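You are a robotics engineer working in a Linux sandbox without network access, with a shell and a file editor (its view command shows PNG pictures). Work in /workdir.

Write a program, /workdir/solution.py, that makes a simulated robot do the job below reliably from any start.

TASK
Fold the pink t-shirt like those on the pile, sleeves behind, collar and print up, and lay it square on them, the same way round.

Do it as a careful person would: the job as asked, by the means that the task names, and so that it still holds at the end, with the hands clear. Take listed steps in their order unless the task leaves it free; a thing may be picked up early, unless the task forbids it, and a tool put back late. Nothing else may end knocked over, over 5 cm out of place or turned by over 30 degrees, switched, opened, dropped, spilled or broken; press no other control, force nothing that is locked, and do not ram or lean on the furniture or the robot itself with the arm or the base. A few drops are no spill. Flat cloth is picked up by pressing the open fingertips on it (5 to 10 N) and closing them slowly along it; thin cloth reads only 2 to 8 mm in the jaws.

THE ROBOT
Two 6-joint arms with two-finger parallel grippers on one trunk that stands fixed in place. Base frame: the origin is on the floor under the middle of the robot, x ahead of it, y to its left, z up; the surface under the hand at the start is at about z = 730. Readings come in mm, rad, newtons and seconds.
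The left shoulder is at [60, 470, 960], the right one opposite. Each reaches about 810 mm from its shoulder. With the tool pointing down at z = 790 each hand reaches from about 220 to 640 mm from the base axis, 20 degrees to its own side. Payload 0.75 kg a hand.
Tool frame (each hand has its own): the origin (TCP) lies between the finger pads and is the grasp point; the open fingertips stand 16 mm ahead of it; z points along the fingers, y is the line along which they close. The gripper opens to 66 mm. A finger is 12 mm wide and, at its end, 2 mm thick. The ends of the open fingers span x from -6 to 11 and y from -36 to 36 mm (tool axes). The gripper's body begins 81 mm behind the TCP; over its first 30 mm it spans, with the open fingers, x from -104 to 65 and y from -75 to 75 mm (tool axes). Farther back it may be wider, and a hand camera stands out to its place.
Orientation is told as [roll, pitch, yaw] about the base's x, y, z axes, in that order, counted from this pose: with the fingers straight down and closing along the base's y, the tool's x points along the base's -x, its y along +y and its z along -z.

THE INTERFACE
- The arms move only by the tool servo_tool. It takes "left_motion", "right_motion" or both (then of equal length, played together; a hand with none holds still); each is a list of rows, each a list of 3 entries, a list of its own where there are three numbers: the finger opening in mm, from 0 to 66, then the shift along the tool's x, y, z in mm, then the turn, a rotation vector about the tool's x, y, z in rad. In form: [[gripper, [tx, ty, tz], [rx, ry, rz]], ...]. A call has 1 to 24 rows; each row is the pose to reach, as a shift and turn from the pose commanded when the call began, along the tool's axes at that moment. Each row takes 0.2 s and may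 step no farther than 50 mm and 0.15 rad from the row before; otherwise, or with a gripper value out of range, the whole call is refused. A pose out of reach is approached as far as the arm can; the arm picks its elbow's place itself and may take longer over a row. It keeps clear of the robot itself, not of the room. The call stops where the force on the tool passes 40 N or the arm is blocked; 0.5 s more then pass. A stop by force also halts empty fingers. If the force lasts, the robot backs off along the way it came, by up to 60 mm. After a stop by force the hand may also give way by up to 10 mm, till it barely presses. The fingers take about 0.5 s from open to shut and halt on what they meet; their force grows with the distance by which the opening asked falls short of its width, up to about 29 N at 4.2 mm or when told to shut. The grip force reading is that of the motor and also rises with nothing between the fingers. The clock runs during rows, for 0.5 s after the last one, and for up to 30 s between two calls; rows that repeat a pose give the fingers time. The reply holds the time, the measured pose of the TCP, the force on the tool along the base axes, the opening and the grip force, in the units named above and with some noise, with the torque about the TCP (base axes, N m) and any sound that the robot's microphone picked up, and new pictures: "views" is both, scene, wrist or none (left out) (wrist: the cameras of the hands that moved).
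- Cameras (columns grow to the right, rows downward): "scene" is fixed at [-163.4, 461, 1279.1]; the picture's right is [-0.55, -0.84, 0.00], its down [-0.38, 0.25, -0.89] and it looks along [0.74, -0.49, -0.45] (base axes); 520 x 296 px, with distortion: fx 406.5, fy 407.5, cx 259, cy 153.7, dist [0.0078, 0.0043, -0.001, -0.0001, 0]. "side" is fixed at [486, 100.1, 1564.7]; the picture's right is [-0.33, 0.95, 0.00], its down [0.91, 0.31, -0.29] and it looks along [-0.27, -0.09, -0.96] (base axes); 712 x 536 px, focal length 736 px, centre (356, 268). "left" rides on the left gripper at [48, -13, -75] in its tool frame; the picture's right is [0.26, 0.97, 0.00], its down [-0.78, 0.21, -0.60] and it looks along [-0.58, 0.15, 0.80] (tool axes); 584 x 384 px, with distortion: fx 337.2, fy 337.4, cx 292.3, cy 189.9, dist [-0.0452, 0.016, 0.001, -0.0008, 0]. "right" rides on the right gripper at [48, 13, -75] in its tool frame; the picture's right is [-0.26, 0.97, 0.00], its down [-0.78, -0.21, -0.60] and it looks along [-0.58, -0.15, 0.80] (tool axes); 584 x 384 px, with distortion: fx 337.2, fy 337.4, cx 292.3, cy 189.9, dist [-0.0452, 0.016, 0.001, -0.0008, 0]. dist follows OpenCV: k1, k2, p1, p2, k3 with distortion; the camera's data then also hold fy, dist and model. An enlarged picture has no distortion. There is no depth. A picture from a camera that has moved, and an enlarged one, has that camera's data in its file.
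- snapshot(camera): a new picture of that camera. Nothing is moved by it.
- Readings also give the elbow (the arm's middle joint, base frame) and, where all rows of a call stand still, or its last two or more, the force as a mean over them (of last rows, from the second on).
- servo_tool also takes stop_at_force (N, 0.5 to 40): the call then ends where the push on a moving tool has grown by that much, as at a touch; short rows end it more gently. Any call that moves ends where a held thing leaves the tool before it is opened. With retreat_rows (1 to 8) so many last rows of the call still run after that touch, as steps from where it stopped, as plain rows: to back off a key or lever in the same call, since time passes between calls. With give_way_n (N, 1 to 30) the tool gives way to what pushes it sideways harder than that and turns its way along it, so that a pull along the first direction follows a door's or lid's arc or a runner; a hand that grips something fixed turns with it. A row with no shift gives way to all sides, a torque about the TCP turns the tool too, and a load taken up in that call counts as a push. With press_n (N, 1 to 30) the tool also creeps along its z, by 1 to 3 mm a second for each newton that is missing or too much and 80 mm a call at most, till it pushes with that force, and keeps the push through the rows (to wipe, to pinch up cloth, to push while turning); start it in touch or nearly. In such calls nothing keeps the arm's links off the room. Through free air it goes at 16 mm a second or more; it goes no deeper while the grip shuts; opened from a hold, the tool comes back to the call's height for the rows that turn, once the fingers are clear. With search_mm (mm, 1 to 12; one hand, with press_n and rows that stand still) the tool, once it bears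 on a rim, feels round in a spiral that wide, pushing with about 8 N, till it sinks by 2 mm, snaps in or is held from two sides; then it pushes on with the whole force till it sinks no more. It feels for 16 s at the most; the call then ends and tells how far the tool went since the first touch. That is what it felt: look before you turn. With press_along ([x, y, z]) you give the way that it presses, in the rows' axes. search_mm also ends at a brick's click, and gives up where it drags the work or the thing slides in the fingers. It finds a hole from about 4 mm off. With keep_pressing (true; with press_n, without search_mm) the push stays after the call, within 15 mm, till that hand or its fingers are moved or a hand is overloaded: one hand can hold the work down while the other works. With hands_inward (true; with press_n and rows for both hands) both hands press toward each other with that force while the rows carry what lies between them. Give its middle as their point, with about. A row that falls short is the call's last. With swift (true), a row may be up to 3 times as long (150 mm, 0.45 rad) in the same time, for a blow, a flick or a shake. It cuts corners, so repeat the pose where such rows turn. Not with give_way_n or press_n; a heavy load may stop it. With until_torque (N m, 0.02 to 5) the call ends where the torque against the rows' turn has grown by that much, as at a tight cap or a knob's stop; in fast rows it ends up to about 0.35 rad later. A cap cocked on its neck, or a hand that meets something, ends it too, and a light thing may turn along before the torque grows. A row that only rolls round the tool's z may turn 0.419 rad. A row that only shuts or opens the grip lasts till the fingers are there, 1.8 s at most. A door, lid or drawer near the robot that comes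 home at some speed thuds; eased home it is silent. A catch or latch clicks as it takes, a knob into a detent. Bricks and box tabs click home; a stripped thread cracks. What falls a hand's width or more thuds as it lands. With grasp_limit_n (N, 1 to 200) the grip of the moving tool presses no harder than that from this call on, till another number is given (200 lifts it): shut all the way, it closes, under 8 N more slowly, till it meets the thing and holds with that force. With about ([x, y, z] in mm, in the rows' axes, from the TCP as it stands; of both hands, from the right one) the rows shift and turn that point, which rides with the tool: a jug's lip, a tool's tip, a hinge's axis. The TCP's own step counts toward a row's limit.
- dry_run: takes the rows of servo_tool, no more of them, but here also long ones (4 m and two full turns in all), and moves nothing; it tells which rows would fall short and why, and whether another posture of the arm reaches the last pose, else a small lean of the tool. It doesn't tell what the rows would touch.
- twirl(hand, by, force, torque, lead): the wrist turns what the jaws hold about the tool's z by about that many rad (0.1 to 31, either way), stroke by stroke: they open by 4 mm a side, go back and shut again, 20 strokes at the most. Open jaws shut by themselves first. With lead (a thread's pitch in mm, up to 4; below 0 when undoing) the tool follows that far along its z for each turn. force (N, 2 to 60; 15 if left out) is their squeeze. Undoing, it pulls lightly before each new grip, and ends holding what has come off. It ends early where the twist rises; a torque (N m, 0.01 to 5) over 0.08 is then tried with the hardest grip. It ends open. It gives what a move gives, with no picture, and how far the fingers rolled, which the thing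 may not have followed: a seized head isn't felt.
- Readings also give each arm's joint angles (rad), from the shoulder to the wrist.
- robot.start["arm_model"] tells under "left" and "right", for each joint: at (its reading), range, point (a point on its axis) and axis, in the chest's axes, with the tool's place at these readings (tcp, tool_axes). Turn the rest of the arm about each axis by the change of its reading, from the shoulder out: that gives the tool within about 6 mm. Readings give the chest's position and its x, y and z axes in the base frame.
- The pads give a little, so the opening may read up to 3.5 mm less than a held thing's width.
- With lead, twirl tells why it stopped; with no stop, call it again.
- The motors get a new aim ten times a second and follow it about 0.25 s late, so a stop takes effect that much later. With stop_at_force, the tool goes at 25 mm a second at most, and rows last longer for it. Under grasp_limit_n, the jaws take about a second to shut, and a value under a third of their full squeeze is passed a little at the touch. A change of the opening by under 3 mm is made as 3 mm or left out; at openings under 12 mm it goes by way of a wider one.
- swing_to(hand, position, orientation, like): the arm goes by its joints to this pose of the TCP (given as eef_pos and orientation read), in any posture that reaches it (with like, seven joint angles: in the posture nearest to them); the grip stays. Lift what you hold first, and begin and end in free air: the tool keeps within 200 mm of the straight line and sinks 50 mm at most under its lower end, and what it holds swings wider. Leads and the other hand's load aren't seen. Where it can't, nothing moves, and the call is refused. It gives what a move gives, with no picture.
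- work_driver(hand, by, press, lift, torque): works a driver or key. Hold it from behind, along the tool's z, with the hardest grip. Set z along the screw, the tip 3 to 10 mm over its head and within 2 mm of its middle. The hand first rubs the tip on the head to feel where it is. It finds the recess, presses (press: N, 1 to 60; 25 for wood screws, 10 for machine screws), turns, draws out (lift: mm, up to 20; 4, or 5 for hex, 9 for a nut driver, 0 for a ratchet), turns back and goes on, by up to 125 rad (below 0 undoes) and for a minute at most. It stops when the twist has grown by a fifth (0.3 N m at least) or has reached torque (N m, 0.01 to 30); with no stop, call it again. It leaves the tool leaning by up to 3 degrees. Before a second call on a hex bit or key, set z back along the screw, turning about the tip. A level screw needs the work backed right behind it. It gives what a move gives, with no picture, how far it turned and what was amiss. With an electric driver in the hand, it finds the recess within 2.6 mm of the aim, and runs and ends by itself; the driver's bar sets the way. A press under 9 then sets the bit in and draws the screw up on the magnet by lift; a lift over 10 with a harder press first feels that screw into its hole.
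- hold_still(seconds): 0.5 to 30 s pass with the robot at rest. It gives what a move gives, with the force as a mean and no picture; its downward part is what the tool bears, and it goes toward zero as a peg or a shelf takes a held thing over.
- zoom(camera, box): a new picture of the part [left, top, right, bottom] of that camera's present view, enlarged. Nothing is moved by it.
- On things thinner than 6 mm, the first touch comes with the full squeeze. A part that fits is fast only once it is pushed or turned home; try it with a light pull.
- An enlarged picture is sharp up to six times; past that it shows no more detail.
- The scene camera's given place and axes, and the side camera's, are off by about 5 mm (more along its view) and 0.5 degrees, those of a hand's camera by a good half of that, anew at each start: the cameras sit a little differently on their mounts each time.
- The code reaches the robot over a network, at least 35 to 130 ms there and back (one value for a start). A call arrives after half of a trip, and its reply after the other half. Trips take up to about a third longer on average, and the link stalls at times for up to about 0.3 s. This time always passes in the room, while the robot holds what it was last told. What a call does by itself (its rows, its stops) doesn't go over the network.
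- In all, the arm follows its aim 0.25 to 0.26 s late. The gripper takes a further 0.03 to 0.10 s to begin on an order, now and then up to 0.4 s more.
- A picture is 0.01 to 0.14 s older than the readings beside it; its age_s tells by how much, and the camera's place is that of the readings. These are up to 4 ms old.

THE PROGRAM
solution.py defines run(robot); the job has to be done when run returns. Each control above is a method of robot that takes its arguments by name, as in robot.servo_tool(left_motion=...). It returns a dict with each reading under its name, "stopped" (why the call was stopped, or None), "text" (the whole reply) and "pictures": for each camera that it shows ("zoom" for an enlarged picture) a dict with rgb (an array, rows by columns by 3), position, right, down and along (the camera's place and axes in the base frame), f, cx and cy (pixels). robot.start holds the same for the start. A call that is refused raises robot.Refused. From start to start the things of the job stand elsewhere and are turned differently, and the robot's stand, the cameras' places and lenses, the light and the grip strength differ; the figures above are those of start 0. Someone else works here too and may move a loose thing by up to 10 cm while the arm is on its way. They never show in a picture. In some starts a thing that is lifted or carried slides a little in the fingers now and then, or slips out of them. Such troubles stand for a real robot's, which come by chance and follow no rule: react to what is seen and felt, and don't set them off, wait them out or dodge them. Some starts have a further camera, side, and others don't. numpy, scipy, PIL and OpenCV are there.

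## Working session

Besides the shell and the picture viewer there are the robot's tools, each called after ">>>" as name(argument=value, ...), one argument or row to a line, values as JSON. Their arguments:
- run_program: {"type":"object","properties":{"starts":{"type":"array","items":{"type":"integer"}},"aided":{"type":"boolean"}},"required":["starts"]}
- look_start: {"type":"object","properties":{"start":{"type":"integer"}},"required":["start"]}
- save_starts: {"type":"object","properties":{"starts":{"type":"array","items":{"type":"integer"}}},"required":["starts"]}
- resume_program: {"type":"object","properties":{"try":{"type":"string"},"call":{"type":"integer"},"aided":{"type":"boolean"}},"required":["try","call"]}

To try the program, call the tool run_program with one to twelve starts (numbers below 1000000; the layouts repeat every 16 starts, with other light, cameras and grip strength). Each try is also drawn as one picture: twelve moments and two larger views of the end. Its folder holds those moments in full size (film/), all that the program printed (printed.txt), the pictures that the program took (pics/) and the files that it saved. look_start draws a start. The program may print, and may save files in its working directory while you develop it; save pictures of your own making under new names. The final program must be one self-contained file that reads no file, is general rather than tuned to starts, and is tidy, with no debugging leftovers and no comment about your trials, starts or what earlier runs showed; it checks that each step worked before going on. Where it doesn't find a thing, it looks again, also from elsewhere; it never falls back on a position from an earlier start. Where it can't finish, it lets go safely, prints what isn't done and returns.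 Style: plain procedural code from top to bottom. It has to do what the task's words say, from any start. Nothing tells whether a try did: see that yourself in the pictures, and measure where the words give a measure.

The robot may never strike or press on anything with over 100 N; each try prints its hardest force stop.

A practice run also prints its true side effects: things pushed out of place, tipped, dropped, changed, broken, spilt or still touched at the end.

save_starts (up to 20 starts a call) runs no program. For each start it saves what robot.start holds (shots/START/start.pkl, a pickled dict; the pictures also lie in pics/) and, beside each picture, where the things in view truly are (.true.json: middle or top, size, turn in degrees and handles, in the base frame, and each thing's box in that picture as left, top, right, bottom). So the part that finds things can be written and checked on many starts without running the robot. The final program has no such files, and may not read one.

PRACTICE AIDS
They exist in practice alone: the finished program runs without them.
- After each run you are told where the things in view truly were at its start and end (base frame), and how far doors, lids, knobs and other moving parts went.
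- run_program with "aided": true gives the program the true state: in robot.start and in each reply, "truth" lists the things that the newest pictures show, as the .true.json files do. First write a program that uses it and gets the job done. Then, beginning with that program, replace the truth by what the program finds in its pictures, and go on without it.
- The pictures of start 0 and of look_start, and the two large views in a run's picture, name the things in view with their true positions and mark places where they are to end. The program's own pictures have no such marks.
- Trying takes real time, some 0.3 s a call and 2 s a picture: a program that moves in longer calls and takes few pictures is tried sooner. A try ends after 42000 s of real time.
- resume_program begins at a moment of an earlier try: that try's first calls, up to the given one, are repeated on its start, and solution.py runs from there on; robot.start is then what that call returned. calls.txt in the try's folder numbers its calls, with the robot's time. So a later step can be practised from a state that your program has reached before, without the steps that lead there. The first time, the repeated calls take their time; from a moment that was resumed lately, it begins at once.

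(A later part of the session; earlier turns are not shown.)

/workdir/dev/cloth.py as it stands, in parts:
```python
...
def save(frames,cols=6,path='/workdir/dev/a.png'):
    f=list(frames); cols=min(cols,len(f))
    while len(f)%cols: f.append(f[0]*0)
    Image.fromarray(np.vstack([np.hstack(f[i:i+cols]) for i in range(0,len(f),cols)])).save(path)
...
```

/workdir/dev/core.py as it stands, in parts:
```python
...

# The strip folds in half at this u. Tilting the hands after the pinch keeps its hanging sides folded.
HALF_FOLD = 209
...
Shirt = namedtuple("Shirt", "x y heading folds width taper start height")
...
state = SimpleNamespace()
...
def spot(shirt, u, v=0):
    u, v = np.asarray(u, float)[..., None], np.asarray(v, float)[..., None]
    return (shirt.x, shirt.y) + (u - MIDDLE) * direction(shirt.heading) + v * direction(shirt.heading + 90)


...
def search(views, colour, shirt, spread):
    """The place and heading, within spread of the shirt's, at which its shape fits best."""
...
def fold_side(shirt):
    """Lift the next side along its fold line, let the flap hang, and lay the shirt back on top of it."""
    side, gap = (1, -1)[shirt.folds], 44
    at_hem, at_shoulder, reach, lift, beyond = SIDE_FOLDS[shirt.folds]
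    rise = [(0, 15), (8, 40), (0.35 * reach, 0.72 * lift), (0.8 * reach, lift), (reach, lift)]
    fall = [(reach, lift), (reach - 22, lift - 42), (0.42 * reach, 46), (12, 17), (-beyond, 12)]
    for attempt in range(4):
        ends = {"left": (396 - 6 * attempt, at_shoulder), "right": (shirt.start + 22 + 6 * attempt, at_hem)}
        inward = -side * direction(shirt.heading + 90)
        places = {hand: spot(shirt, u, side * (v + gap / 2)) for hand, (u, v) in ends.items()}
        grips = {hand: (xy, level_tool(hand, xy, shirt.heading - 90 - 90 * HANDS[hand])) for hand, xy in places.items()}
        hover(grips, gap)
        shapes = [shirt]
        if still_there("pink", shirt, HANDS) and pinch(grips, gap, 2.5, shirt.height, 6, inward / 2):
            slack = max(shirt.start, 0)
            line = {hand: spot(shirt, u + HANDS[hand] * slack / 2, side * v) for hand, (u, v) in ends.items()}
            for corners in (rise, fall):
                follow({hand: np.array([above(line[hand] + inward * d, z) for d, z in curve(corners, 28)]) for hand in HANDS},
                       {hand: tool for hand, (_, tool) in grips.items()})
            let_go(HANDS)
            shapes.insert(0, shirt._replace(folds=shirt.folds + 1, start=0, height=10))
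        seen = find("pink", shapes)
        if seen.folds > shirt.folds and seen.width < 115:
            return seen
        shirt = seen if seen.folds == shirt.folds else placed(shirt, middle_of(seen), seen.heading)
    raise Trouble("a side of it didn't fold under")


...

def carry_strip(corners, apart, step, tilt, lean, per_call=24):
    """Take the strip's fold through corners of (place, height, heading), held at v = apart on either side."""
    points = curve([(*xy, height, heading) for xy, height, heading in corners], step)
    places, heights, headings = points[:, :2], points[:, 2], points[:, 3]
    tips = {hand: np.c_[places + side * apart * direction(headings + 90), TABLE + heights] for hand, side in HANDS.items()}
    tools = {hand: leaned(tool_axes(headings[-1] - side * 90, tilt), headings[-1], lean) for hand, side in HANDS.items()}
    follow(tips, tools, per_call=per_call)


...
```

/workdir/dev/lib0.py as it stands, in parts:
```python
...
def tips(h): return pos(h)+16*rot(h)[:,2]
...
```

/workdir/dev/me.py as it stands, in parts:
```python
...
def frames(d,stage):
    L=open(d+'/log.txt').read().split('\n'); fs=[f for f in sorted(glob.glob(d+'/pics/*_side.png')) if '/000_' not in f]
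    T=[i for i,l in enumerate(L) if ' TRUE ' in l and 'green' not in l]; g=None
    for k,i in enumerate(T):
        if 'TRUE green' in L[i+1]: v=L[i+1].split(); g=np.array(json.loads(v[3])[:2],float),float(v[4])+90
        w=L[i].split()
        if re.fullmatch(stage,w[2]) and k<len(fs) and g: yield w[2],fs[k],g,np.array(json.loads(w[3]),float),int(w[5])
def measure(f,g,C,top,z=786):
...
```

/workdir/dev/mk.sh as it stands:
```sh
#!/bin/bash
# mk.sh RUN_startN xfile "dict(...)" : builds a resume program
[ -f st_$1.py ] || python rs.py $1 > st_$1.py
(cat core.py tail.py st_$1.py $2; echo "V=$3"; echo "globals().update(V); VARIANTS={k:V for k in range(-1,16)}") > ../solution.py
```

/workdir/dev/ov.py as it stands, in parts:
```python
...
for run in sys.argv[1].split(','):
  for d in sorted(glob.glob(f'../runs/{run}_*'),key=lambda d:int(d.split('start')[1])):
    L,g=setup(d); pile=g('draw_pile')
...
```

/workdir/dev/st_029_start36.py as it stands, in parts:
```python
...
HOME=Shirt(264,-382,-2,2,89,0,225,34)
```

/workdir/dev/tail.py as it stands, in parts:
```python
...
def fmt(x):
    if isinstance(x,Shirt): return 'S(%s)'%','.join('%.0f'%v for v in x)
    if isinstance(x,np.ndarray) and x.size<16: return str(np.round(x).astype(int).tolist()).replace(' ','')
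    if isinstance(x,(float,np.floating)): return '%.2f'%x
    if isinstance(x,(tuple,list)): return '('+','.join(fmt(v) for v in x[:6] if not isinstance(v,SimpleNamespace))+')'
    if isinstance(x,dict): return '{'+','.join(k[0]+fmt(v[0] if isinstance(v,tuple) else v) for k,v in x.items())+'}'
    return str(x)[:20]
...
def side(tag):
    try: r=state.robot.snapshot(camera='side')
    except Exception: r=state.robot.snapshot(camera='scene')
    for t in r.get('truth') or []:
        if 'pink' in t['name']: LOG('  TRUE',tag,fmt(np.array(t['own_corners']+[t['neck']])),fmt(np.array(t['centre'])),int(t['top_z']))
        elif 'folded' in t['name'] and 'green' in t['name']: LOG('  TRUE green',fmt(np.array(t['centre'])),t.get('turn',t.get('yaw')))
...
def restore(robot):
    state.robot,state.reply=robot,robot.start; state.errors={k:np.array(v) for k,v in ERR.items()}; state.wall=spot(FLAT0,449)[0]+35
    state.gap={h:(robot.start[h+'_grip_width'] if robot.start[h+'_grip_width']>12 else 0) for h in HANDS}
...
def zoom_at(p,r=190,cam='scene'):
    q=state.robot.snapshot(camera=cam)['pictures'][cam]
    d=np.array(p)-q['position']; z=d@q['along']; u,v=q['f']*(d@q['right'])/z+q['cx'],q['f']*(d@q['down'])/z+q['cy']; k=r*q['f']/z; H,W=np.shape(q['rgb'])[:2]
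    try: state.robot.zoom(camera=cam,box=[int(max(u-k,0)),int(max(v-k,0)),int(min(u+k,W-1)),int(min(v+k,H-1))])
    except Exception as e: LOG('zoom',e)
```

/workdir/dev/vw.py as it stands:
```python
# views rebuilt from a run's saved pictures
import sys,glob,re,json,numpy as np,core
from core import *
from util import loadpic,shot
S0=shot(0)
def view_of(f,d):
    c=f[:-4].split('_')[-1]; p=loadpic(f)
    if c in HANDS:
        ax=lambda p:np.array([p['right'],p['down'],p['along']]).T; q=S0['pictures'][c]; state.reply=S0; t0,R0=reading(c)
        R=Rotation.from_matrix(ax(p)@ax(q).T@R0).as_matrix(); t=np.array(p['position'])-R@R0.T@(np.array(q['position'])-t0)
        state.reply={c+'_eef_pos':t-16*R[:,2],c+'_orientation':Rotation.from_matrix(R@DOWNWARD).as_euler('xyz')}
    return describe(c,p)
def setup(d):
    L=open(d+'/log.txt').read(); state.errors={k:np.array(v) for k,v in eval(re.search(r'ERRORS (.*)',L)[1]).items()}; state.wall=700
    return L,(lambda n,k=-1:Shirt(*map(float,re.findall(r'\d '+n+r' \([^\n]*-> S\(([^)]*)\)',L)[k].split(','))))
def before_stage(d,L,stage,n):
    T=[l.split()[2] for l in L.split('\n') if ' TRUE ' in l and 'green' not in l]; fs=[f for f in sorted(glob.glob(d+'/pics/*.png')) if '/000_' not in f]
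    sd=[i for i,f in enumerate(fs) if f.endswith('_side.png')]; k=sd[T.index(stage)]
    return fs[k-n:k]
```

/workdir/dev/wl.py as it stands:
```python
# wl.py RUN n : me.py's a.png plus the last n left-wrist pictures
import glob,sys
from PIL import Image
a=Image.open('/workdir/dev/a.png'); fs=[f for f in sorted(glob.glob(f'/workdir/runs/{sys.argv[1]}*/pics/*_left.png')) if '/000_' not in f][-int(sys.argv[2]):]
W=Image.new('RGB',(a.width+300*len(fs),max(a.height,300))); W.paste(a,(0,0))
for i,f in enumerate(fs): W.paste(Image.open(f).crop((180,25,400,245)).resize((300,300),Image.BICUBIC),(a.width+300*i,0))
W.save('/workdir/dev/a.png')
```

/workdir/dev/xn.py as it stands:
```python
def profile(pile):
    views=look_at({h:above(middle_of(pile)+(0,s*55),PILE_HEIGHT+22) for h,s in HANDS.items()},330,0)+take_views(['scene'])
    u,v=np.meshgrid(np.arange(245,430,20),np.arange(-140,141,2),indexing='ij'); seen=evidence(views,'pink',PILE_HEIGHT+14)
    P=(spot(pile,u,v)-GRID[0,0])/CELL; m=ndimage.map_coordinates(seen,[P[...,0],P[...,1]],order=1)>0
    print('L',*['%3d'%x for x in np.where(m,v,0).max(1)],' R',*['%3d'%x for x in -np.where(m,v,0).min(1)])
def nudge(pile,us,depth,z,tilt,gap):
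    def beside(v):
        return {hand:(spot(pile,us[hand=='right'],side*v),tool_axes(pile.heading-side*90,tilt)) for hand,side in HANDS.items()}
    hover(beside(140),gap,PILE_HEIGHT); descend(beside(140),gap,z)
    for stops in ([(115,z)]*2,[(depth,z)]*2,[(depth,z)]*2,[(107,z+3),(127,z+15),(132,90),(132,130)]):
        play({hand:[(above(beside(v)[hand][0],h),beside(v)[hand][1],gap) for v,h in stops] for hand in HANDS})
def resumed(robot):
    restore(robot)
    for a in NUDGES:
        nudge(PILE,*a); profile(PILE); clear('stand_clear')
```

View /workdir/dev/a.png

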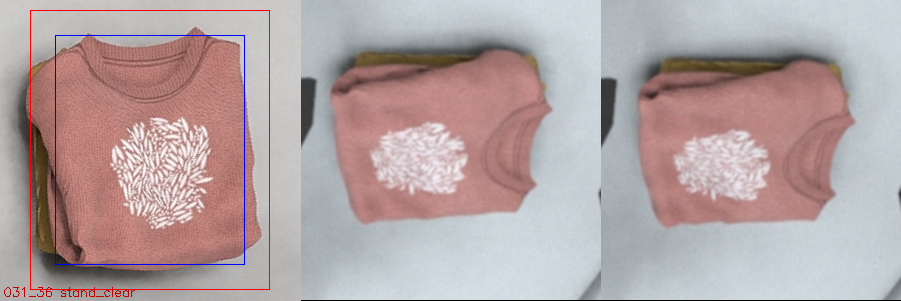

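```bash
cd /workdir/dev; ./mk.sh 029_start36 xn.py "dict(NUDGES=[((388,280),88,55,12,16),((388,280),76,55,12,16)])"
```

```text
(no output)
```

>>> resume_program(
  try="029_start36",
  call=144,
  aided=true,
)

```text
start 36: the program ran to its end; ended at 185 s after 26 calls; force stops 0; side effects: shirt pile was pushed out of place; picture: runs/032_start36/film.png
truly, at the start (base frame, mm): stencilled pink t-shirt middle [428.0, 103.0, 732.0], its own corners (two of the hem, then the upper outer ends) [[196.0, 269.0, 732.0], [197.0, -64.0, 732.0], [544.0, -149.0, 733.0], [542.0, 356.0, 733.0]], the middle of its top edge [631.0, 104.0, 732.0], 100% lying open; folded green t-shirt middle [378.0, -385.0, 761.0], turned -91.0 degrees; folded yellow t-shirt middle [388.0, -383.0, 740.0], turned -93.0 degrees
truly, at the end (base frame, mm): stencilled pink t-shirt middle [372.0, -154.0, 787.0], its own corners (two of the hem, then the upper outer ends) [[417.0, -92.0, 778.0], [448.0, -174.0, 778.0], [419.0, -121.0, 783.0], [420.0, -137.0, 773.0]], the middle of its top edge [490.0, -124.0, 773.0], 30% lying open; shut orange tin middle [308.0, -658.0, 740.0], turned -110.0 degrees; shut purple tin middle [250.0, -720.0, 740.0], turned -78.0 degrees; shut green tin middle [357.0, -725.0, 740.0], turned -85.0 degrees; folded green t-shirt middle [393.0, -150.0, 761.0], turned -72.0 degrees; folded yellow t-shirt middle [402.0, -139.0, 740.0], turned -75.0 degrees
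L 8 {'NUDGES': [((388, 280), 88, 55, 12, 16), ((388, 280), 76, 55, 12, 16)]}
L  92  96  96  96  98 104 108 118 112  90  R 104 102 100 100 102 100 102 100  96  98
L  92  96  94  98 100 104 110 118 112  90  R  98  98  94  96 102 102 102 100  96  98
t 185.0
```

```bash
cd /workdir/dev; rm -f a.png; python me.py 032 stand_clear | cut -c1-130; python wl.py 032 2; grep '    \. ' ../runs/032_start36/log.txt | cut -c1-110 | head -9
```

```text
158.3     . 9  l[398,-2,844]w15.4/0F[-5,8,1] r[384,-291,856]w17.3/0F[1,0,2]
159.4     . 3  l[402,-2,808]w15.4/0F[0,-2,2] r[380,-296,800]w17.3/0F[1,1,2]
160.4     . 2  l[401,1,786]w15.4/0F[0,-2,2] r[378,-297,786]w17.3/0F[0,1,2]
161.3     . 2  l[410,-17,778]w15.4/0F[-6,8,2] r[368,-279,780]w17.3/0F[-4,-3,1]
162.8     . 2  l[414,-51,782]w15.4/0F[-7,10,1] r[363,-249,784]w14.4/0F[-5,-3,1]
163.8     . 2  l[412,-49,776]w15.4/0F[8,-12,-1] r[364,-248,785]w14.4/0F[-4,-3,1]
165.1     . 4  l[397,0,853]w15.4/0F[0,0,-3] r[373,-291,851]w14.4/0F[-1,0,-3]
167.6     . 9  l[310,76,1141]w65.9/0F[-3,5,-4] r[340,-268,1123]w65.9/0F[-5,-4,-4]
170.4     . 9  l[330,323,1019]w65.9/0F[4,-3,1] r[306,-467,1023]w65.9/0F[4,0,2]Traceback (most recent call last):
  File "/workdir/dev/me.py", line 34, in <module>
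    while len(ims)%c: ims.append(ims[0]*0)
          ~~~~~~~~^~
ZeroDivisionError: integer modulo by zero
Traceback (most recent call last):
  File "/workdir/dev/wl.py", line 4, in <module>
    a=Image.open('/workdir/dev/a.png'); fs=[f for f in sorted(glob.glob(f'/workdir/runs/{sys.argv[1]}*/pics/*_left.png')) if '/000_' not in f][-int(sys.argv[2]):]
FileNotFoundError: [Errno 2] No such file or directory: '/workdir/dev/a.png'
```

View /workdir/dev/a.png

```text
The path /workdir/dev/a.png does not exist. Please provide a valid path.
```

```bash
cd /workdir; ls runs/029_start34 runs/029_start34/pics | tail -12; python - <<'E'
import json,glob
for f in sorted(glob.glob('/workdir/runs/029_start34/pics/*.json'))[-2:]: print(f,open(f).read()[:1500])
print(open(glob.glob('/workdir/shots/0/pics/*side.true.json')[0]).read()[:2500].replace('\n','').replace('  ',''))
E
```

```text
155_scene.json
155_scene.png
156_side.json
156_side.png
158_side.json
158_side.png
170_side.json
170_side.png
172_right.json
172_right.png
174_side.json
174_side.png
/workdir/runs/029_start34/pics/172_right.json {"position": [405.7, -430.5, 1215.2], "right": [0.8672, 0.4975, -0.0196], "down": [0.4551, -0.7759, 0.437], "along": [0.2021, -0.388, -0.8992], "f": 337.2, "cx": 292.3, "cy": 189.9, "fy": 337.4, "dist": [-0.0452, 0.016, 0.001, -0.0008, 0], "model": "radial", "age_s": 0.045}
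/workdir/runs/029_start34/pics/174_side.json {"position": [-6.6, -73.6, 1901.7], "right": [0.1156, -0.9933, 0.0], "down": [-0.9541, -0.1111, -0.278], "along": [0.2761, 0.0321, -0.9606], "f": 736.3, "cx": 356.0, "cy": 268.0, "age_s": 0.041}
{"time_s": 0.0, "things": [{"name": "stencilled pink t-shirt", "centre": [451.0, 90.0, 732.0], "corners": [[196.0, -38.0, 732.0], [525.0, -177.0, 733.0], [604.0, 321.0, 733.0], [248.0, 291.0, 732.0]], "top_z": 739.0, "own_corners": [[248.0, 291.0, 732.0], [196.0, -38.0, 732.0], [525.0, -177.0, 733.0], [604.0, 321.0, 733.0]], "lies_open": 1.0, "neck": [651.0, 58.0, 732.0], "box": [110, 214, 586, 536]}]}
```

```bash
cd /workdir; python - <<'E'
import json,glob
n=0
for f in sorted(glob.glob('/workdir/shots/*/pics/*.true.json')):
    for t in json.load(open(f))['things']:
        if 'folded' in t['name'] and n<5: print(f[15:],t); n+=1
E
```

```text
1/pics/000_left.true.json {'name': 'folded green t-shirt', 'centre': [475.0, -314.0, 761.0], 'size': [189.0, 229.0, 21.0], 'yaw': -61.0, 'tilt': 0, 'foot_top_z': [751.0, 772.0]}
1/pics/000_right.true.json {'name': 'folded green t-shirt', 'centre': [475.0, -314.0, 761.0], 'size': [189.0, 229.0, 21.0], 'yaw': -61.0, 'tilt': 0, 'foot_top_z': [751.0, 772.0], 'box': [43, 138, 227, 281]}
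1/pics/000_scene.true.json {'name': 'folded green t-shirt', 'centre': [475.0, -314.0, 761.0], 'size': [189.0, 229.0, 21.0], 'yaw': -61.0, 'tilt': 0, 'foot_top_z': [751.0, 772.0], 'box': [30, 99, 140, 175]}
1/pics/000_side.true.json {'name': 'folded green t-shirt', 'centre': [475.0, -314.0, 761.0], 'size': [189.0, 229.0, 21.0], 'yaw': -61.0, 'tilt': 0, 'foot_top_z': [751.0, 772.0], 'box': [445, 108, 632, 232]}
10/pics/000_left.true.json {'name': 'folded green t-shirt', 'centre': [399.0, -294.0, 761.0], 'size': [189.0, 229.0, 21.0], 'yaw': -107.0, 'tilt': 0, 'foot_top_z': [751.0, 772.0]}
```

```bash
cd /workdir/dev; cat > tb.py <<'E'
from vw import *
from me import frames,measure
for run in sys.argv[1].split(','):
  for d in sorted(glob.glob(f'../runs/{run}_*'),key=lambda d:int(d.split('start')[1])):
    L=open(d+'/log.txt').read(); Ls=L.split('\n')
    ip=[i for i,l in enumerate(Ls) if re.search(r' pinch .*,50,4.40.*True',l)]
    if not ip: continue
    hp=lambda i:[(np.array(json.loads(m[0]),float),float(m[1])) for m in re.findall(r'[lr](\[[^]]*\])w([\d.]+)',Ls[i])]
    a=hp(ip[-1]-2); ic=[i for i,l in enumerate(Ls) if ' carry_strip ' in l][-4]; b=hp(ic-1); C=np.array(json.loads(Ls[ic+2].split()[3]),float)
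    m=(b[0][0]+b[1][0])/2; e=(b[0][0]-b[1][0])[:2]; sp=np.linalg.norm(e); e/=sp; v=(C[:,:2]-m[:2])@e; lean=[np.hypot(*x[:2]) for x in map(json.loads,re.findall(r"'(\[[^]]*\])'",Ls[ic+1]))]
    S=re.findall(r'lay_on_pile \(S\(([^)]*)',L); S=S[0].split(',') if S else [0]*8
    F=list(frames(d,'stand_clear'))[:1]; t=measure(*F[0][1:])[0] if F else ''
    print(d[-11:].replace('start',''),'w%s/%3s'%(S[4],S[5]),'th %.1f %.1f>%.1f %.1f'%(a[0][1],a[1][1],b[0][1],b[1][1]),'sp %3.0f>%3.0f'%(np.linalg.norm(a[0][0]-a[1][0]),sp),'ln %2.0f %2.0f'%tuple(lean),'hem %3.0f %3.0f slL %3.0f,%3.0f slR %3.0f,%3.0f'%(v[0],v[1],v[3],m[2]-C[3,2],v[2],m[2]-C[2,2]),'|',t[5:38].replace('edges ','')+t[38:43],t[-8:].split('h')[-1])
E
python tb.py 028,029
```

```text
028_14 w91/ -6 th 6.1 5.9>5.9 5.6 sp  89>102 ln 50 52 hem  30 -29 slL  -1,147 slR   7,154 | 201x220 w 177/191/198 L +6 R +6  40
028_17 w90/-10 th 8.1 8.5>7.2 7.3 sp  84>102 ln 53 59 hem  72 -28 slL -21,152 slR  36,137 | 212x230 w 193/199/206 L+12 R+10  46
028_18 w94/ -1 th 6.9 5.4>6.9 5.4 sp  93>110 ln 53 59 hem  48 -10 slL   2,153 slR  29,134 | 209x221 w 189/195/202 L+12 R +8  41
028_19 w91/ -1 th 6.8 6.6>6.8 6.4 sp  89>101 ln 57 64 hem  33 -18 slL -18,146 slR  28,139 | 201x226 w 178/191/200 L+14 R -2  51
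028_21 w91/ -0 th 5.8 5.5>5.6 5.4 sp  90>102 ln 47 52 hem  17 -32 slL -22,150 slR  14,160 | 215x221 w 178/202/215 L+10 R+16  39
028_22 w94/ -5 th 6.1 6.1>5.8 5.8 sp  98>109 ln 58 64 hem  25  -6 slL  14,152 slR  21,144 | 200x231 w 198/190/198 L +4 R +8  41
028_23 w90/ -7 th 6.5 7.5>6.3 7.1 sp  85>102 ln 53 60 hem  63  -7 slL -31,130 slR  48,134 | 193x237 w 178/182/191 L +2 R +2  42
028_24 w85/ -6 th 6.2 5.3>5.7 5.1 sp  79> 98 ln 53 59 hem  26 -22 slL -34,154 slR  33,132 | 195x223 w 173/182/187 L -2 R +8  44
028_25 w89/ -5 th 6.5 6.8>6.5 6.5 sp  80>101 ln 57 63 hem  25 -31 slL -27,150 slR  12,134 | 194x219 w 183/187/193 L -2 R +6  46
028_27 w92/ -2 th 6.4 6.1>6.4 4.6 sp  91>111 ln 51 52 hem  47 -53 slL  -2,152 slR  13,166 | 210x241 w 181/197/210 L+18 R +4  42
028_28 w85/ -8 th 5.9 5.7>5.7 5.7 sp  78> 91 ln 53 58 hem  24 -29 slL -27,154 slR  17,126 | 190x220 w 168/177/189 L -2 R +4  47
028_29 w89/ -8 th 7.8 6.6>7.0 4.5 sp  85>104 ln 54 59 hem  52  -2 slL -11,152 slR  32,122 | 192x214 w 175/174/178 L+16 R-14  53
029_32 w87/ -2 th 5.9 6.5>5.8 6.3 sp  78> 95 ln 50 56 hem  58  -7 slL -17,152 slR  36,138 | 203x234 w 176/183/191 L +8 R +6  43 CUT
029_33 w88/ -4 th 6.3 6.6>6.3 6.3 sp  85>102 ln 51 56 hem  52  -7 slL  -3,168 slR  19,137 | 197x183 w 197/195/197 L +4 R +4  44 CUT
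029_34 w93/ -6 th 5.9 5.6>5.6 5.6 sp  92>108 ln 51 56 hem  35 -21 slL  -9,148 slR  23,144 | 201x232 w 190/193/201 L+10 R +2  38
029_36 w92/ -2 th 5.8 5.8>5.8 5.4 sp  85>104 ln 50 56 hem  50 -24 slL  -1,176 slR  20,144 | 234x240 w 209/208/220 L+24 R+22  40
029_37 w77/-17 th 6.3 6.3>5.9 5.9 sp  73> 95 ln 51 56 hem  44 -12 slL  -9,166 slR  11,143 | 176x239 w 159/167/176 L +0 R-14  48
029_39 w90/-10 th 5.7 5.1>5.4 4.8 sp  83>102 ln 51 56 hem  48 -39 slL -11,150 slR   7,160 | 210x229 w 192/198/210 L+10 R+12  40
029_40 w90/ -7 th 7.0 7.6>6.8 7.2 sp  87>106 ln 51 56 hem  46 -17 slL  15,156 slR  36,142 | 192x232 w 183/185/190 L +0 R +2  42
029_42 w89/ -3 th 5.4 6.1>5.4 5.4 sp  83>100 ln 55 56 hem  34 -47 slL -15,157 slR  29,139 | 204x230 w 188/196/202 L +8 R +8  40
029_43 w88/ -8 th 5.7 6.3>5.5 6.1 sp  83>103 ln 55 56 hem  21 -23 slL -17,138 slR  30,137 | 204x229 w 181/186/197 L+12 R +4  39
029_44 w92/ -6 th 6.8 7.2>6.6 6.9 sp  88>109 ln 50 56 hem  65 -38 slL -19,160 slR  26,142 | 208x232 w 189/198/208 L+16 R +4  39
029_45 w85/ -2 th 7.3 6.1>7.0 6.0 sp  72> 95 ln 50 56 hem  45 -31 slL -24,165 slR  32,146 | 200x223 w 165/189/199 L +0 R+10  50
029_47 w94/ -6 th 7.5 7.2>7.2 6.7 sp  92>109 ln 50 56 hem  45 -30 slL  11,146 slR  31,139 | 200x231 w 195/192/195 L +6 R +4  37
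```

```bash
cd /workdir/dev; grep -n ' 6[45]\.[0-9] s' ../runs/029_start37/calls.txt; cat > xf.py <<'E'
def resumed(robot):
    global follow
    restore(robot); state.pile=HOME; S=Shirt(372,53,86,1,79,-3,0,10); f=follow; n=[0]
    def shots(): zoom_at(np.r_[spot(S,400,20),790],130); side('mid')
    def g(tips,tools=None,gap=None,per_call=24):
        if state.gap['left']==0:
            n[0]+=1
            if n[0]==2 and SPLIT:
                for a,b in ((0,3),(3,5),(5,7),(7,99)): f({h:p[a:b] for h,p in tips.items()},tools); shots()
                return
            f(tips,tools); shots()
        else: f(tips,tools,gap,per_call)
    follow=g; shots(); print(fmt(fold_side(S)))
E
./mk.sh 029_start37 xf.py "dict(SPLIT=1)"
```

```text
64:64 64.4 s servo_tool
65:65 64.5 s snapshot
66:66 64.6 s snapshot
67:67 64.7 s snapshot
68:68 65.1 s snapshot
```

>>> resume_program(
  try="029_start37",
  call=68,
  aided=true,
)

```text
start 37: the program ran to its end; ended at 92 s after 41 calls; force stops 0; side effects: none; picture: runs/033_start37/film.png
truly, at the start (base frame, mm): stencilled pink t-shirt middle [497.0, -88.0, 732.0], its own corners (two of the hem, then the upper outer ends) [[298.0, 116.0, 732.0], [240.0, -212.0, 732.0], [567.0, -356.0, 733.0], [653.0, 141.0, 733.0]], the middle of its top edge [697.0, -123.0, 732.0], 100% lying open; folded green t-shirt middle [503.0, -547.0, 761.0], turned -69.0 degrees; folded yellow t-shirt middle [511.0, -538.0, 740.0], turned -72.0 degrees
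truly, at the end (base frame, mm): stencilled pink t-shirt middle [389.0, 57.0, 739.0], its own corners (two of the hem, then the upper outer ends) [[328.0, -173.0, 732.0], [399.0, -170.0, 731.0], [379.0, 181.0, 734.0], [416.0, 153.0, 731.0]], the middle of its top edge [399.0, 252.0, 747.0], 47% lying open
L 15 {'SPLIT': 1}
S(387,53,84,2,81,-11,0,10)
t 91.1
```

```bash
cd /workdir/dev; rm -f a.png; cat > zm.py <<'E'
import glob,sys
from PIL import Image
rows=[[f for f in sorted(glob.glob(f'/workdir/runs/{r}*/pics/*zoom*.png'))] for r in sys.argv[1].split(',')]; s=int(sys.argv[2])
W=Image.new('RGB',(s*max(map(len,rows)),s*len(rows)))
for j,fs in enumerate(rows):
    for i,f in enumerate(fs): W.paste(Image.open(f).resize((s,s),Image.BICUBIC),(s*i,s*j))
W.save('/workdir/dev/a.png')
E
python zm.py 033 310; grep 'TRUE mid\|TRUE fold' ../runs/033_start37/log.txt
```

```text
 65.1   TRUE mid [[330,-173,732],[531,-179,732],[637,153,732],[385,159,731],[399,253,740]] [411,54,735] 752
 79.6   TRUE mid [[330,-175,732],[305,-164,836],[339,186,750],[386,159,731],[325,259,812]] [315,61,801] 904
 81.0   TRUE mid [[330,-175,732],[326,-167,778],[349,183,734],[386,159,731],[319,260,758]] [329,59,767] 845
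 82.3   TRUE mid [[330,-175,732],[359,-167,736],[349,183,734],[386,159,731],[328,258,753]] [346,59,749] 802
 83.5   TRUE mid [[330,-174,732],[365,-169,731],[356,183,734],[395,156,731],[363,256,754]] [362,58,742] 768
 84.6   TRUE mid [[328,-173,732],[399,-171,731],[379,182,734],[417,154,731],[405,254,748]] [390,57,739] 766
 91.1   TRUE fold_side [[328,-173,732],[399,-170,731],[379,181,734],[416,153,731],[399,252,747]] [389,57,739] 767
```

View /workdir/dev/a.png

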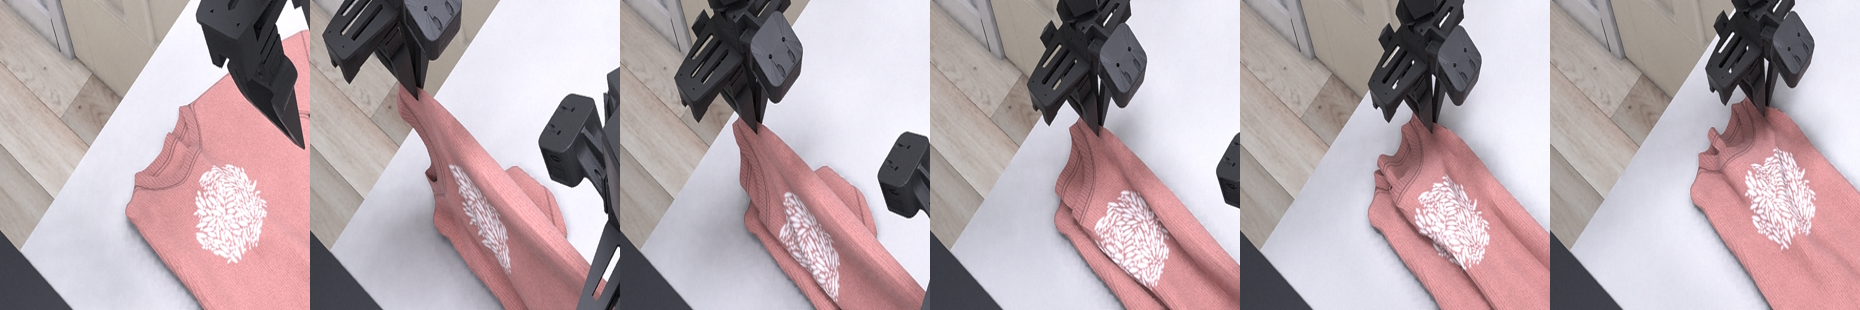

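```bash
cd /workdir/dev; ./mk.sh 029_start37 xf.py "dict(SPLIT=1,SIDE_FOLDS=((76,72,148,163,16),(79,74,178,152,8)))"
```

```text
(no output)
```

>>> resume_program(
  try="029_start37",
  call=68,
  aided=true,
)

```text
start 37: the program ran to its end; ended at 92 s after 41 calls; force stops 0; side effects: none; picture: runs/034_start37/film.png
truly, at the start (base frame, mm): stencilled pink t-shirt middle [497.0, -88.0, 732.0], its own corners (two of the hem, then the upper outer ends) [[298.0, 116.0, 732.0], [240.0, -212.0, 732.0], [567.0, -356.0, 733.0], [653.0, 141.0, 733.0]], the middle of its top edge [697.0, -123.0, 732.0], 100% lying open; folded green t-shirt middle [503.0, -547.0, 761.0], turned -69.0 degrees; folded yellow t-shirt middle [511.0, -538.0, 740.0], turned -72.0 degrees
truly, at the end (base frame, mm): stencilled pink t-shirt middle [393.0, 56.0, 738.0], its own corners (two of the hem, then the upper outer ends) [[378.0, -180.0, 732.0], [401.0, -171.0, 731.0], [361.0, 179.0, 735.0], [444.0, 156.0, 731.0]], the middle of its top edge [389.0, 251.0, 733.0], 42% lying open
L 15 {'SPLIT': 1, 'SIDE_FOLDS': ((76, 72, 148, 163, 16), (79, 74, 178, 152, 8))}
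S(391,47,85,2,73,-6,0,10)
t 91.1
```

```bash
cd /workdir/dev; ./mk.sh 029_start37 xf.py "dict(SPLIT=1,SIDE_FOLDS=((76,72,148,163,16),(81,80,150,172,8)))"
```

```text
(no output)
```

>>> resume_program(
  try="029_start37",
  call=68,
  aided=true,
)

```text
start 37: the program ran to its end; ended at 92 s after 41 calls; force stops 0; side effects: none; picture: runs/035_start37/film.png
truly, at the start (base frame, mm): stencilled pink t-shirt middle [497.0, -88.0, 732.0], its own corners (two of the hem, then the upper outer ends) [[298.0, 116.0, 732.0], [240.0, -212.0, 732.0], [567.0, -356.0, 733.0], [653.0, 141.0, 733.0]], the middle of its top edge [697.0, -123.0, 732.0], 100% lying open; folded green t-shirt middle [503.0, -547.0, 761.0], turned -69.0 degrees; folded yellow t-shirt middle [511.0, -538.0, 740.0], turned -72.0 degrees
truly, at the end (base frame, mm): stencilled pink t-shirt middle [396.0, 59.0, 739.0], its own corners (two of the hem, then the upper outer ends) [[357.0, -171.0, 732.0], [404.0, -165.0, 731.0], [392.0, 191.0, 735.0], [428.0, 162.0, 731.0]], the middle of its top edge [406.0, 247.0, 757.0], 43% lying open
L 15 {'SPLIT': 1, 'SIDE_FOLDS': ((76, 72, 148, 163, 16), (81, 80, 150, 172, 8))}
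S(394,55,84,2,75,-11,0,10)
t 91.0
```

```bash
cd /workdir/dev; rm -f a.png; python zm.py 034,035 310; grep -h 'TRUE mid\|TRUE fold' ../runs/03[45]_start37/log.txt
```

```text
 65.1   TRUE mid [[330,-173,732],[531,-179,732],[637,153,732],[385,159,731],[399,253,740]] [411,54,735] 752
 79.8   TRUE mid [[329,-174,732],[270,-162,830],[319,182,742],[386,159,731],[288,260,808]] [291,63,797] 898
 81.2   TRUE mid [[329,-175,732],[296,-166,775],[303,184,736],[386,159,731],[298,260,757]] [302,61,764] 842
 82.4   TRUE mid [[329,-175,732],[336,-166,739],[304,184,735],[386,159,731],[312,258,745]] [320,60,749] 806
 83.6   TRUE mid [[336,-177,732],[347,-169,731],[311,183,735],[393,158,731],[337,254,740]] [341,58,742] 776
 85.0   TRUE mid [[378,-180,732],[401,-172,731],[364,181,734],[444,156,731],[400,250,732]] [395,56,739] 759
 91.1   TRUE fold_side [[378,-180,732],[401,-171,731],[361,179,735],[444,156,731],[389,251,733]] [393,56,738] 759
 65.1   TRUE mid [[330,-173,732],[531,-179,732],[637,153,732],[385,159,731],[399,253,740]] [411,54,735] 752
 79.8   TRUE mid [[329,-177,732],[302,-163,857],[333,187,765],[387,158,731],[314,257,818]] [313,60,811] 917
 81.2   TRUE mid [[329,-177,732],[324,-165,801],[350,188,735],[387,158,731],[326,251,763]] [329,58,773] 861
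 82.3   TRUE mid [[329,-176,732],[355,-166,754],[350,188,735],[387,158,731],[316,246,758]] [342,57,754] 816
 83.5   TRUE mid [[329,-176,732],[364,-168,732],[350,188,735],[388,158,731],[342,249,761]] [353,56,743] 779
 84.9   TRUE mid [[357,-171,732],[406,-167,731],[393,191,735],[428,162,731],[412,249,756]] [397,58,740] 769
 91.0   TRUE fold_side [[357,-171,732],[404,-165,731],[392,191,735],[428,162,731],[406,247,757]] [396,59,739] 767
```

View /workdir/dev/a.png

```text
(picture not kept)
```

```bash
cd /workdir/dev; cp core.py core_029.py; python - <<'E'
s=open('core.py').read()
s=s.replace("fall = [(reach, lift), (reach - 22, lift - 42), (0.42 * reach, 46), (12, 17), (-beyond, 12)]","fall = [(reach, lift), (reach - 22, lift - 42), *MID[shirt.folds], (-beyond, 12)]")
s=s.replace("# The strip folds in half at","MID = (((62, 46), (12, 17)), ((61, 46), (12, 17)))\n\n# The strip folds in half at")
open('core.py','w').write(s)
E
./mk.sh 029_start37 xf.py "dict(SPLIT=1,MID=(0,((42,54),(4,24))))"
```

```text
(no output)
```

>>> resume_program(
  try="029_start37",
  call=68,
  aided=true,
)

```text
start 37: the program ran to its end; ended at 92 s after 41 calls; force stops 0; side effects: none; picture: runs/036_start37/film.png
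truly, at the start (base frame, mm): stencilled pink t-shirt middle [497.0, -88.0, 732.0], its own corners (two of the hem, then the upper outer ends) [[298.0, 116.0, 732.0], [240.0, -212.0, 732.0], [567.0, -356.0, 733.0], [653.0, 141.0, 733.0]], the middle of its top edge [697.0, -123.0, 732.0], 100% lying open; folded green t-shirt middle [503.0, -547.0, 761.0], turned -69.0 degrees; folded yellow t-shirt middle [511.0, -538.0, 740.0], turned -72.0 degrees
truly, at the end (base frame, mm): stencilled pink t-shirt middle [382.0, 57.0, 738.0], its own corners (two of the hem, then the upper outer ends) [[329.0, -174.0, 732.0], [401.0, -169.0, 731.0], [353.0, 185.0, 735.0], [387.0, 159.0, 731.0]], the middle of its top edge [389.0, 253.0, 732.0], 51% lying open
L 15 {'SPLIT': 1, 'MID': (0, ((42, 54), (4, 24)))}
S(381,49,86,2,88,-1,0,10)
t 91.1
```

```bash
cd /workdir/dev; ./mk.sh 029_start37 xf.py "dict(SPLIT=1,MID=(0,((42,54),(4,24))),SIDE_FOLDS=((76,72,148,163,16),(79,74,158,150,8)))"
```

```text
(no output)
```

>>> resume_program(
  try="029_start37",
  call=68,
  aided=true,
)

```text
start 37: the program ran to its end; ended at 92 s after 41 calls; force stops 0; side effects: none; picture: runs/037_start37/film.png
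truly, at the start (base frame, mm): stencilled pink t-shirt middle [497.0, -88.0, 732.0], its own corners (two of the hem, then the upper outer ends) [[298.0, 116.0, 732.0], [240.0, -212.0, 732.0], [567.0, -356.0, 733.0], [653.0, 141.0, 733.0]], the middle of its top edge [697.0, -123.0, 732.0], 100% lying open; folded green t-shirt middle [503.0, -547.0, 761.0], turned -69.0 degrees; folded yellow t-shirt middle [511.0, -538.0, 740.0], turned -72.0 degrees
truly, at the end (base frame, mm): stencilled pink t-shirt middle [383.0, 57.0, 738.0], its own corners (two of the hem, then the upper outer ends) [[327.0, -174.0, 732.0], [401.0, -170.0, 731.0], [357.0, 179.0, 735.0], [395.0, 159.0, 731.0]], the middle of its top edge [385.0, 253.0, 732.0], 49% lying open
L 15 {'SPLIT': 1, 'MID': (0, ((42, 54), (4, 24))), 'SIDE_FOLDS': ((76, 72, 148, 163, 16), (79, 74, 158, 150, 8))}
S(383,51,86,2,84,-6,0,10)
t 90.9
```

```bash
cd /workdir/dev; rm -f a.png; python zm.py 036,037 310; grep -h 'TRUE mid\|TRUE fold' ../runs/03[67]_start37/log.txt
```

```text
 65.1   TRUE mid [[330,-173,732],[531,-179,732],[637,153,732],[385,159,731],[399,253,740]] [411,54,735] 752
 79.7   TRUE mid [[328,-175,732],[305,-162,836],[344,186,755],[386,159,731],[323,259,812]] [315,61,802] 904
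 81.2   TRUE mid [[328,-175,732],[329,-166,780],[352,186,735],[386,159,731],[321,259,761]] [332,59,768] 848
 82.4   TRUE mid [[328,-174,732],[371,-167,746],[352,186,735],[386,159,731],[348,257,761]] [355,58,753] 813
 83.8   TRUE mid [[328,-174,732],[383,-168,732],[352,186,735],[387,159,731],[373,255,751]] [368,57,743] 778
 85.0   TRUE mid [[328,-174,732],[401,-171,731],[353,186,735],[387,159,731],[395,253,732]] [383,56,738] 758
 91.1   TRUE fold_side [[329,-174,732],[401,-169,731],[353,185,735],[387,159,731],[389,253,732]] [382,57,738] 760
 65.1   TRUE mid [[330,-173,732],[531,-179,732],[637,153,732],[385,159,731],[399,253,740]] [411,54,735] 752
 79.9   TRUE mid [[328,-175,732],[292,-163,828],[339,184,743],[386,159,731],[318,262,805]] [309,62,796] 896
 81.3   TRUE mid [[328,-175,732],[315,-166,774],[346,181,735],[386,159,731],[308,263,758]] [323,60,766] 842
 82.5   TRUE mid [[328,-174,732],[360,-168,746],[347,181,734],[386,159,731],[339,259,753]] [348,59,752] 810
 83.7   TRUE mid [[328,-175,732],[381,-171,732],[352,180,734],[391,158,731],[366,257,750]] [366,57,744] 779
 84.8   TRUE mid [[327,-174,732],[400,-171,731],[357,179,735],[395,159,731],[394,255,734]] [384,57,738] 763
 90.9   TRUE fold_side [[327,-174,732],[401,-170,731],[357,179,735],[395,159,731],[385,253,732]] [383,57,738] 763
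```

View /workdir/dev/a.png

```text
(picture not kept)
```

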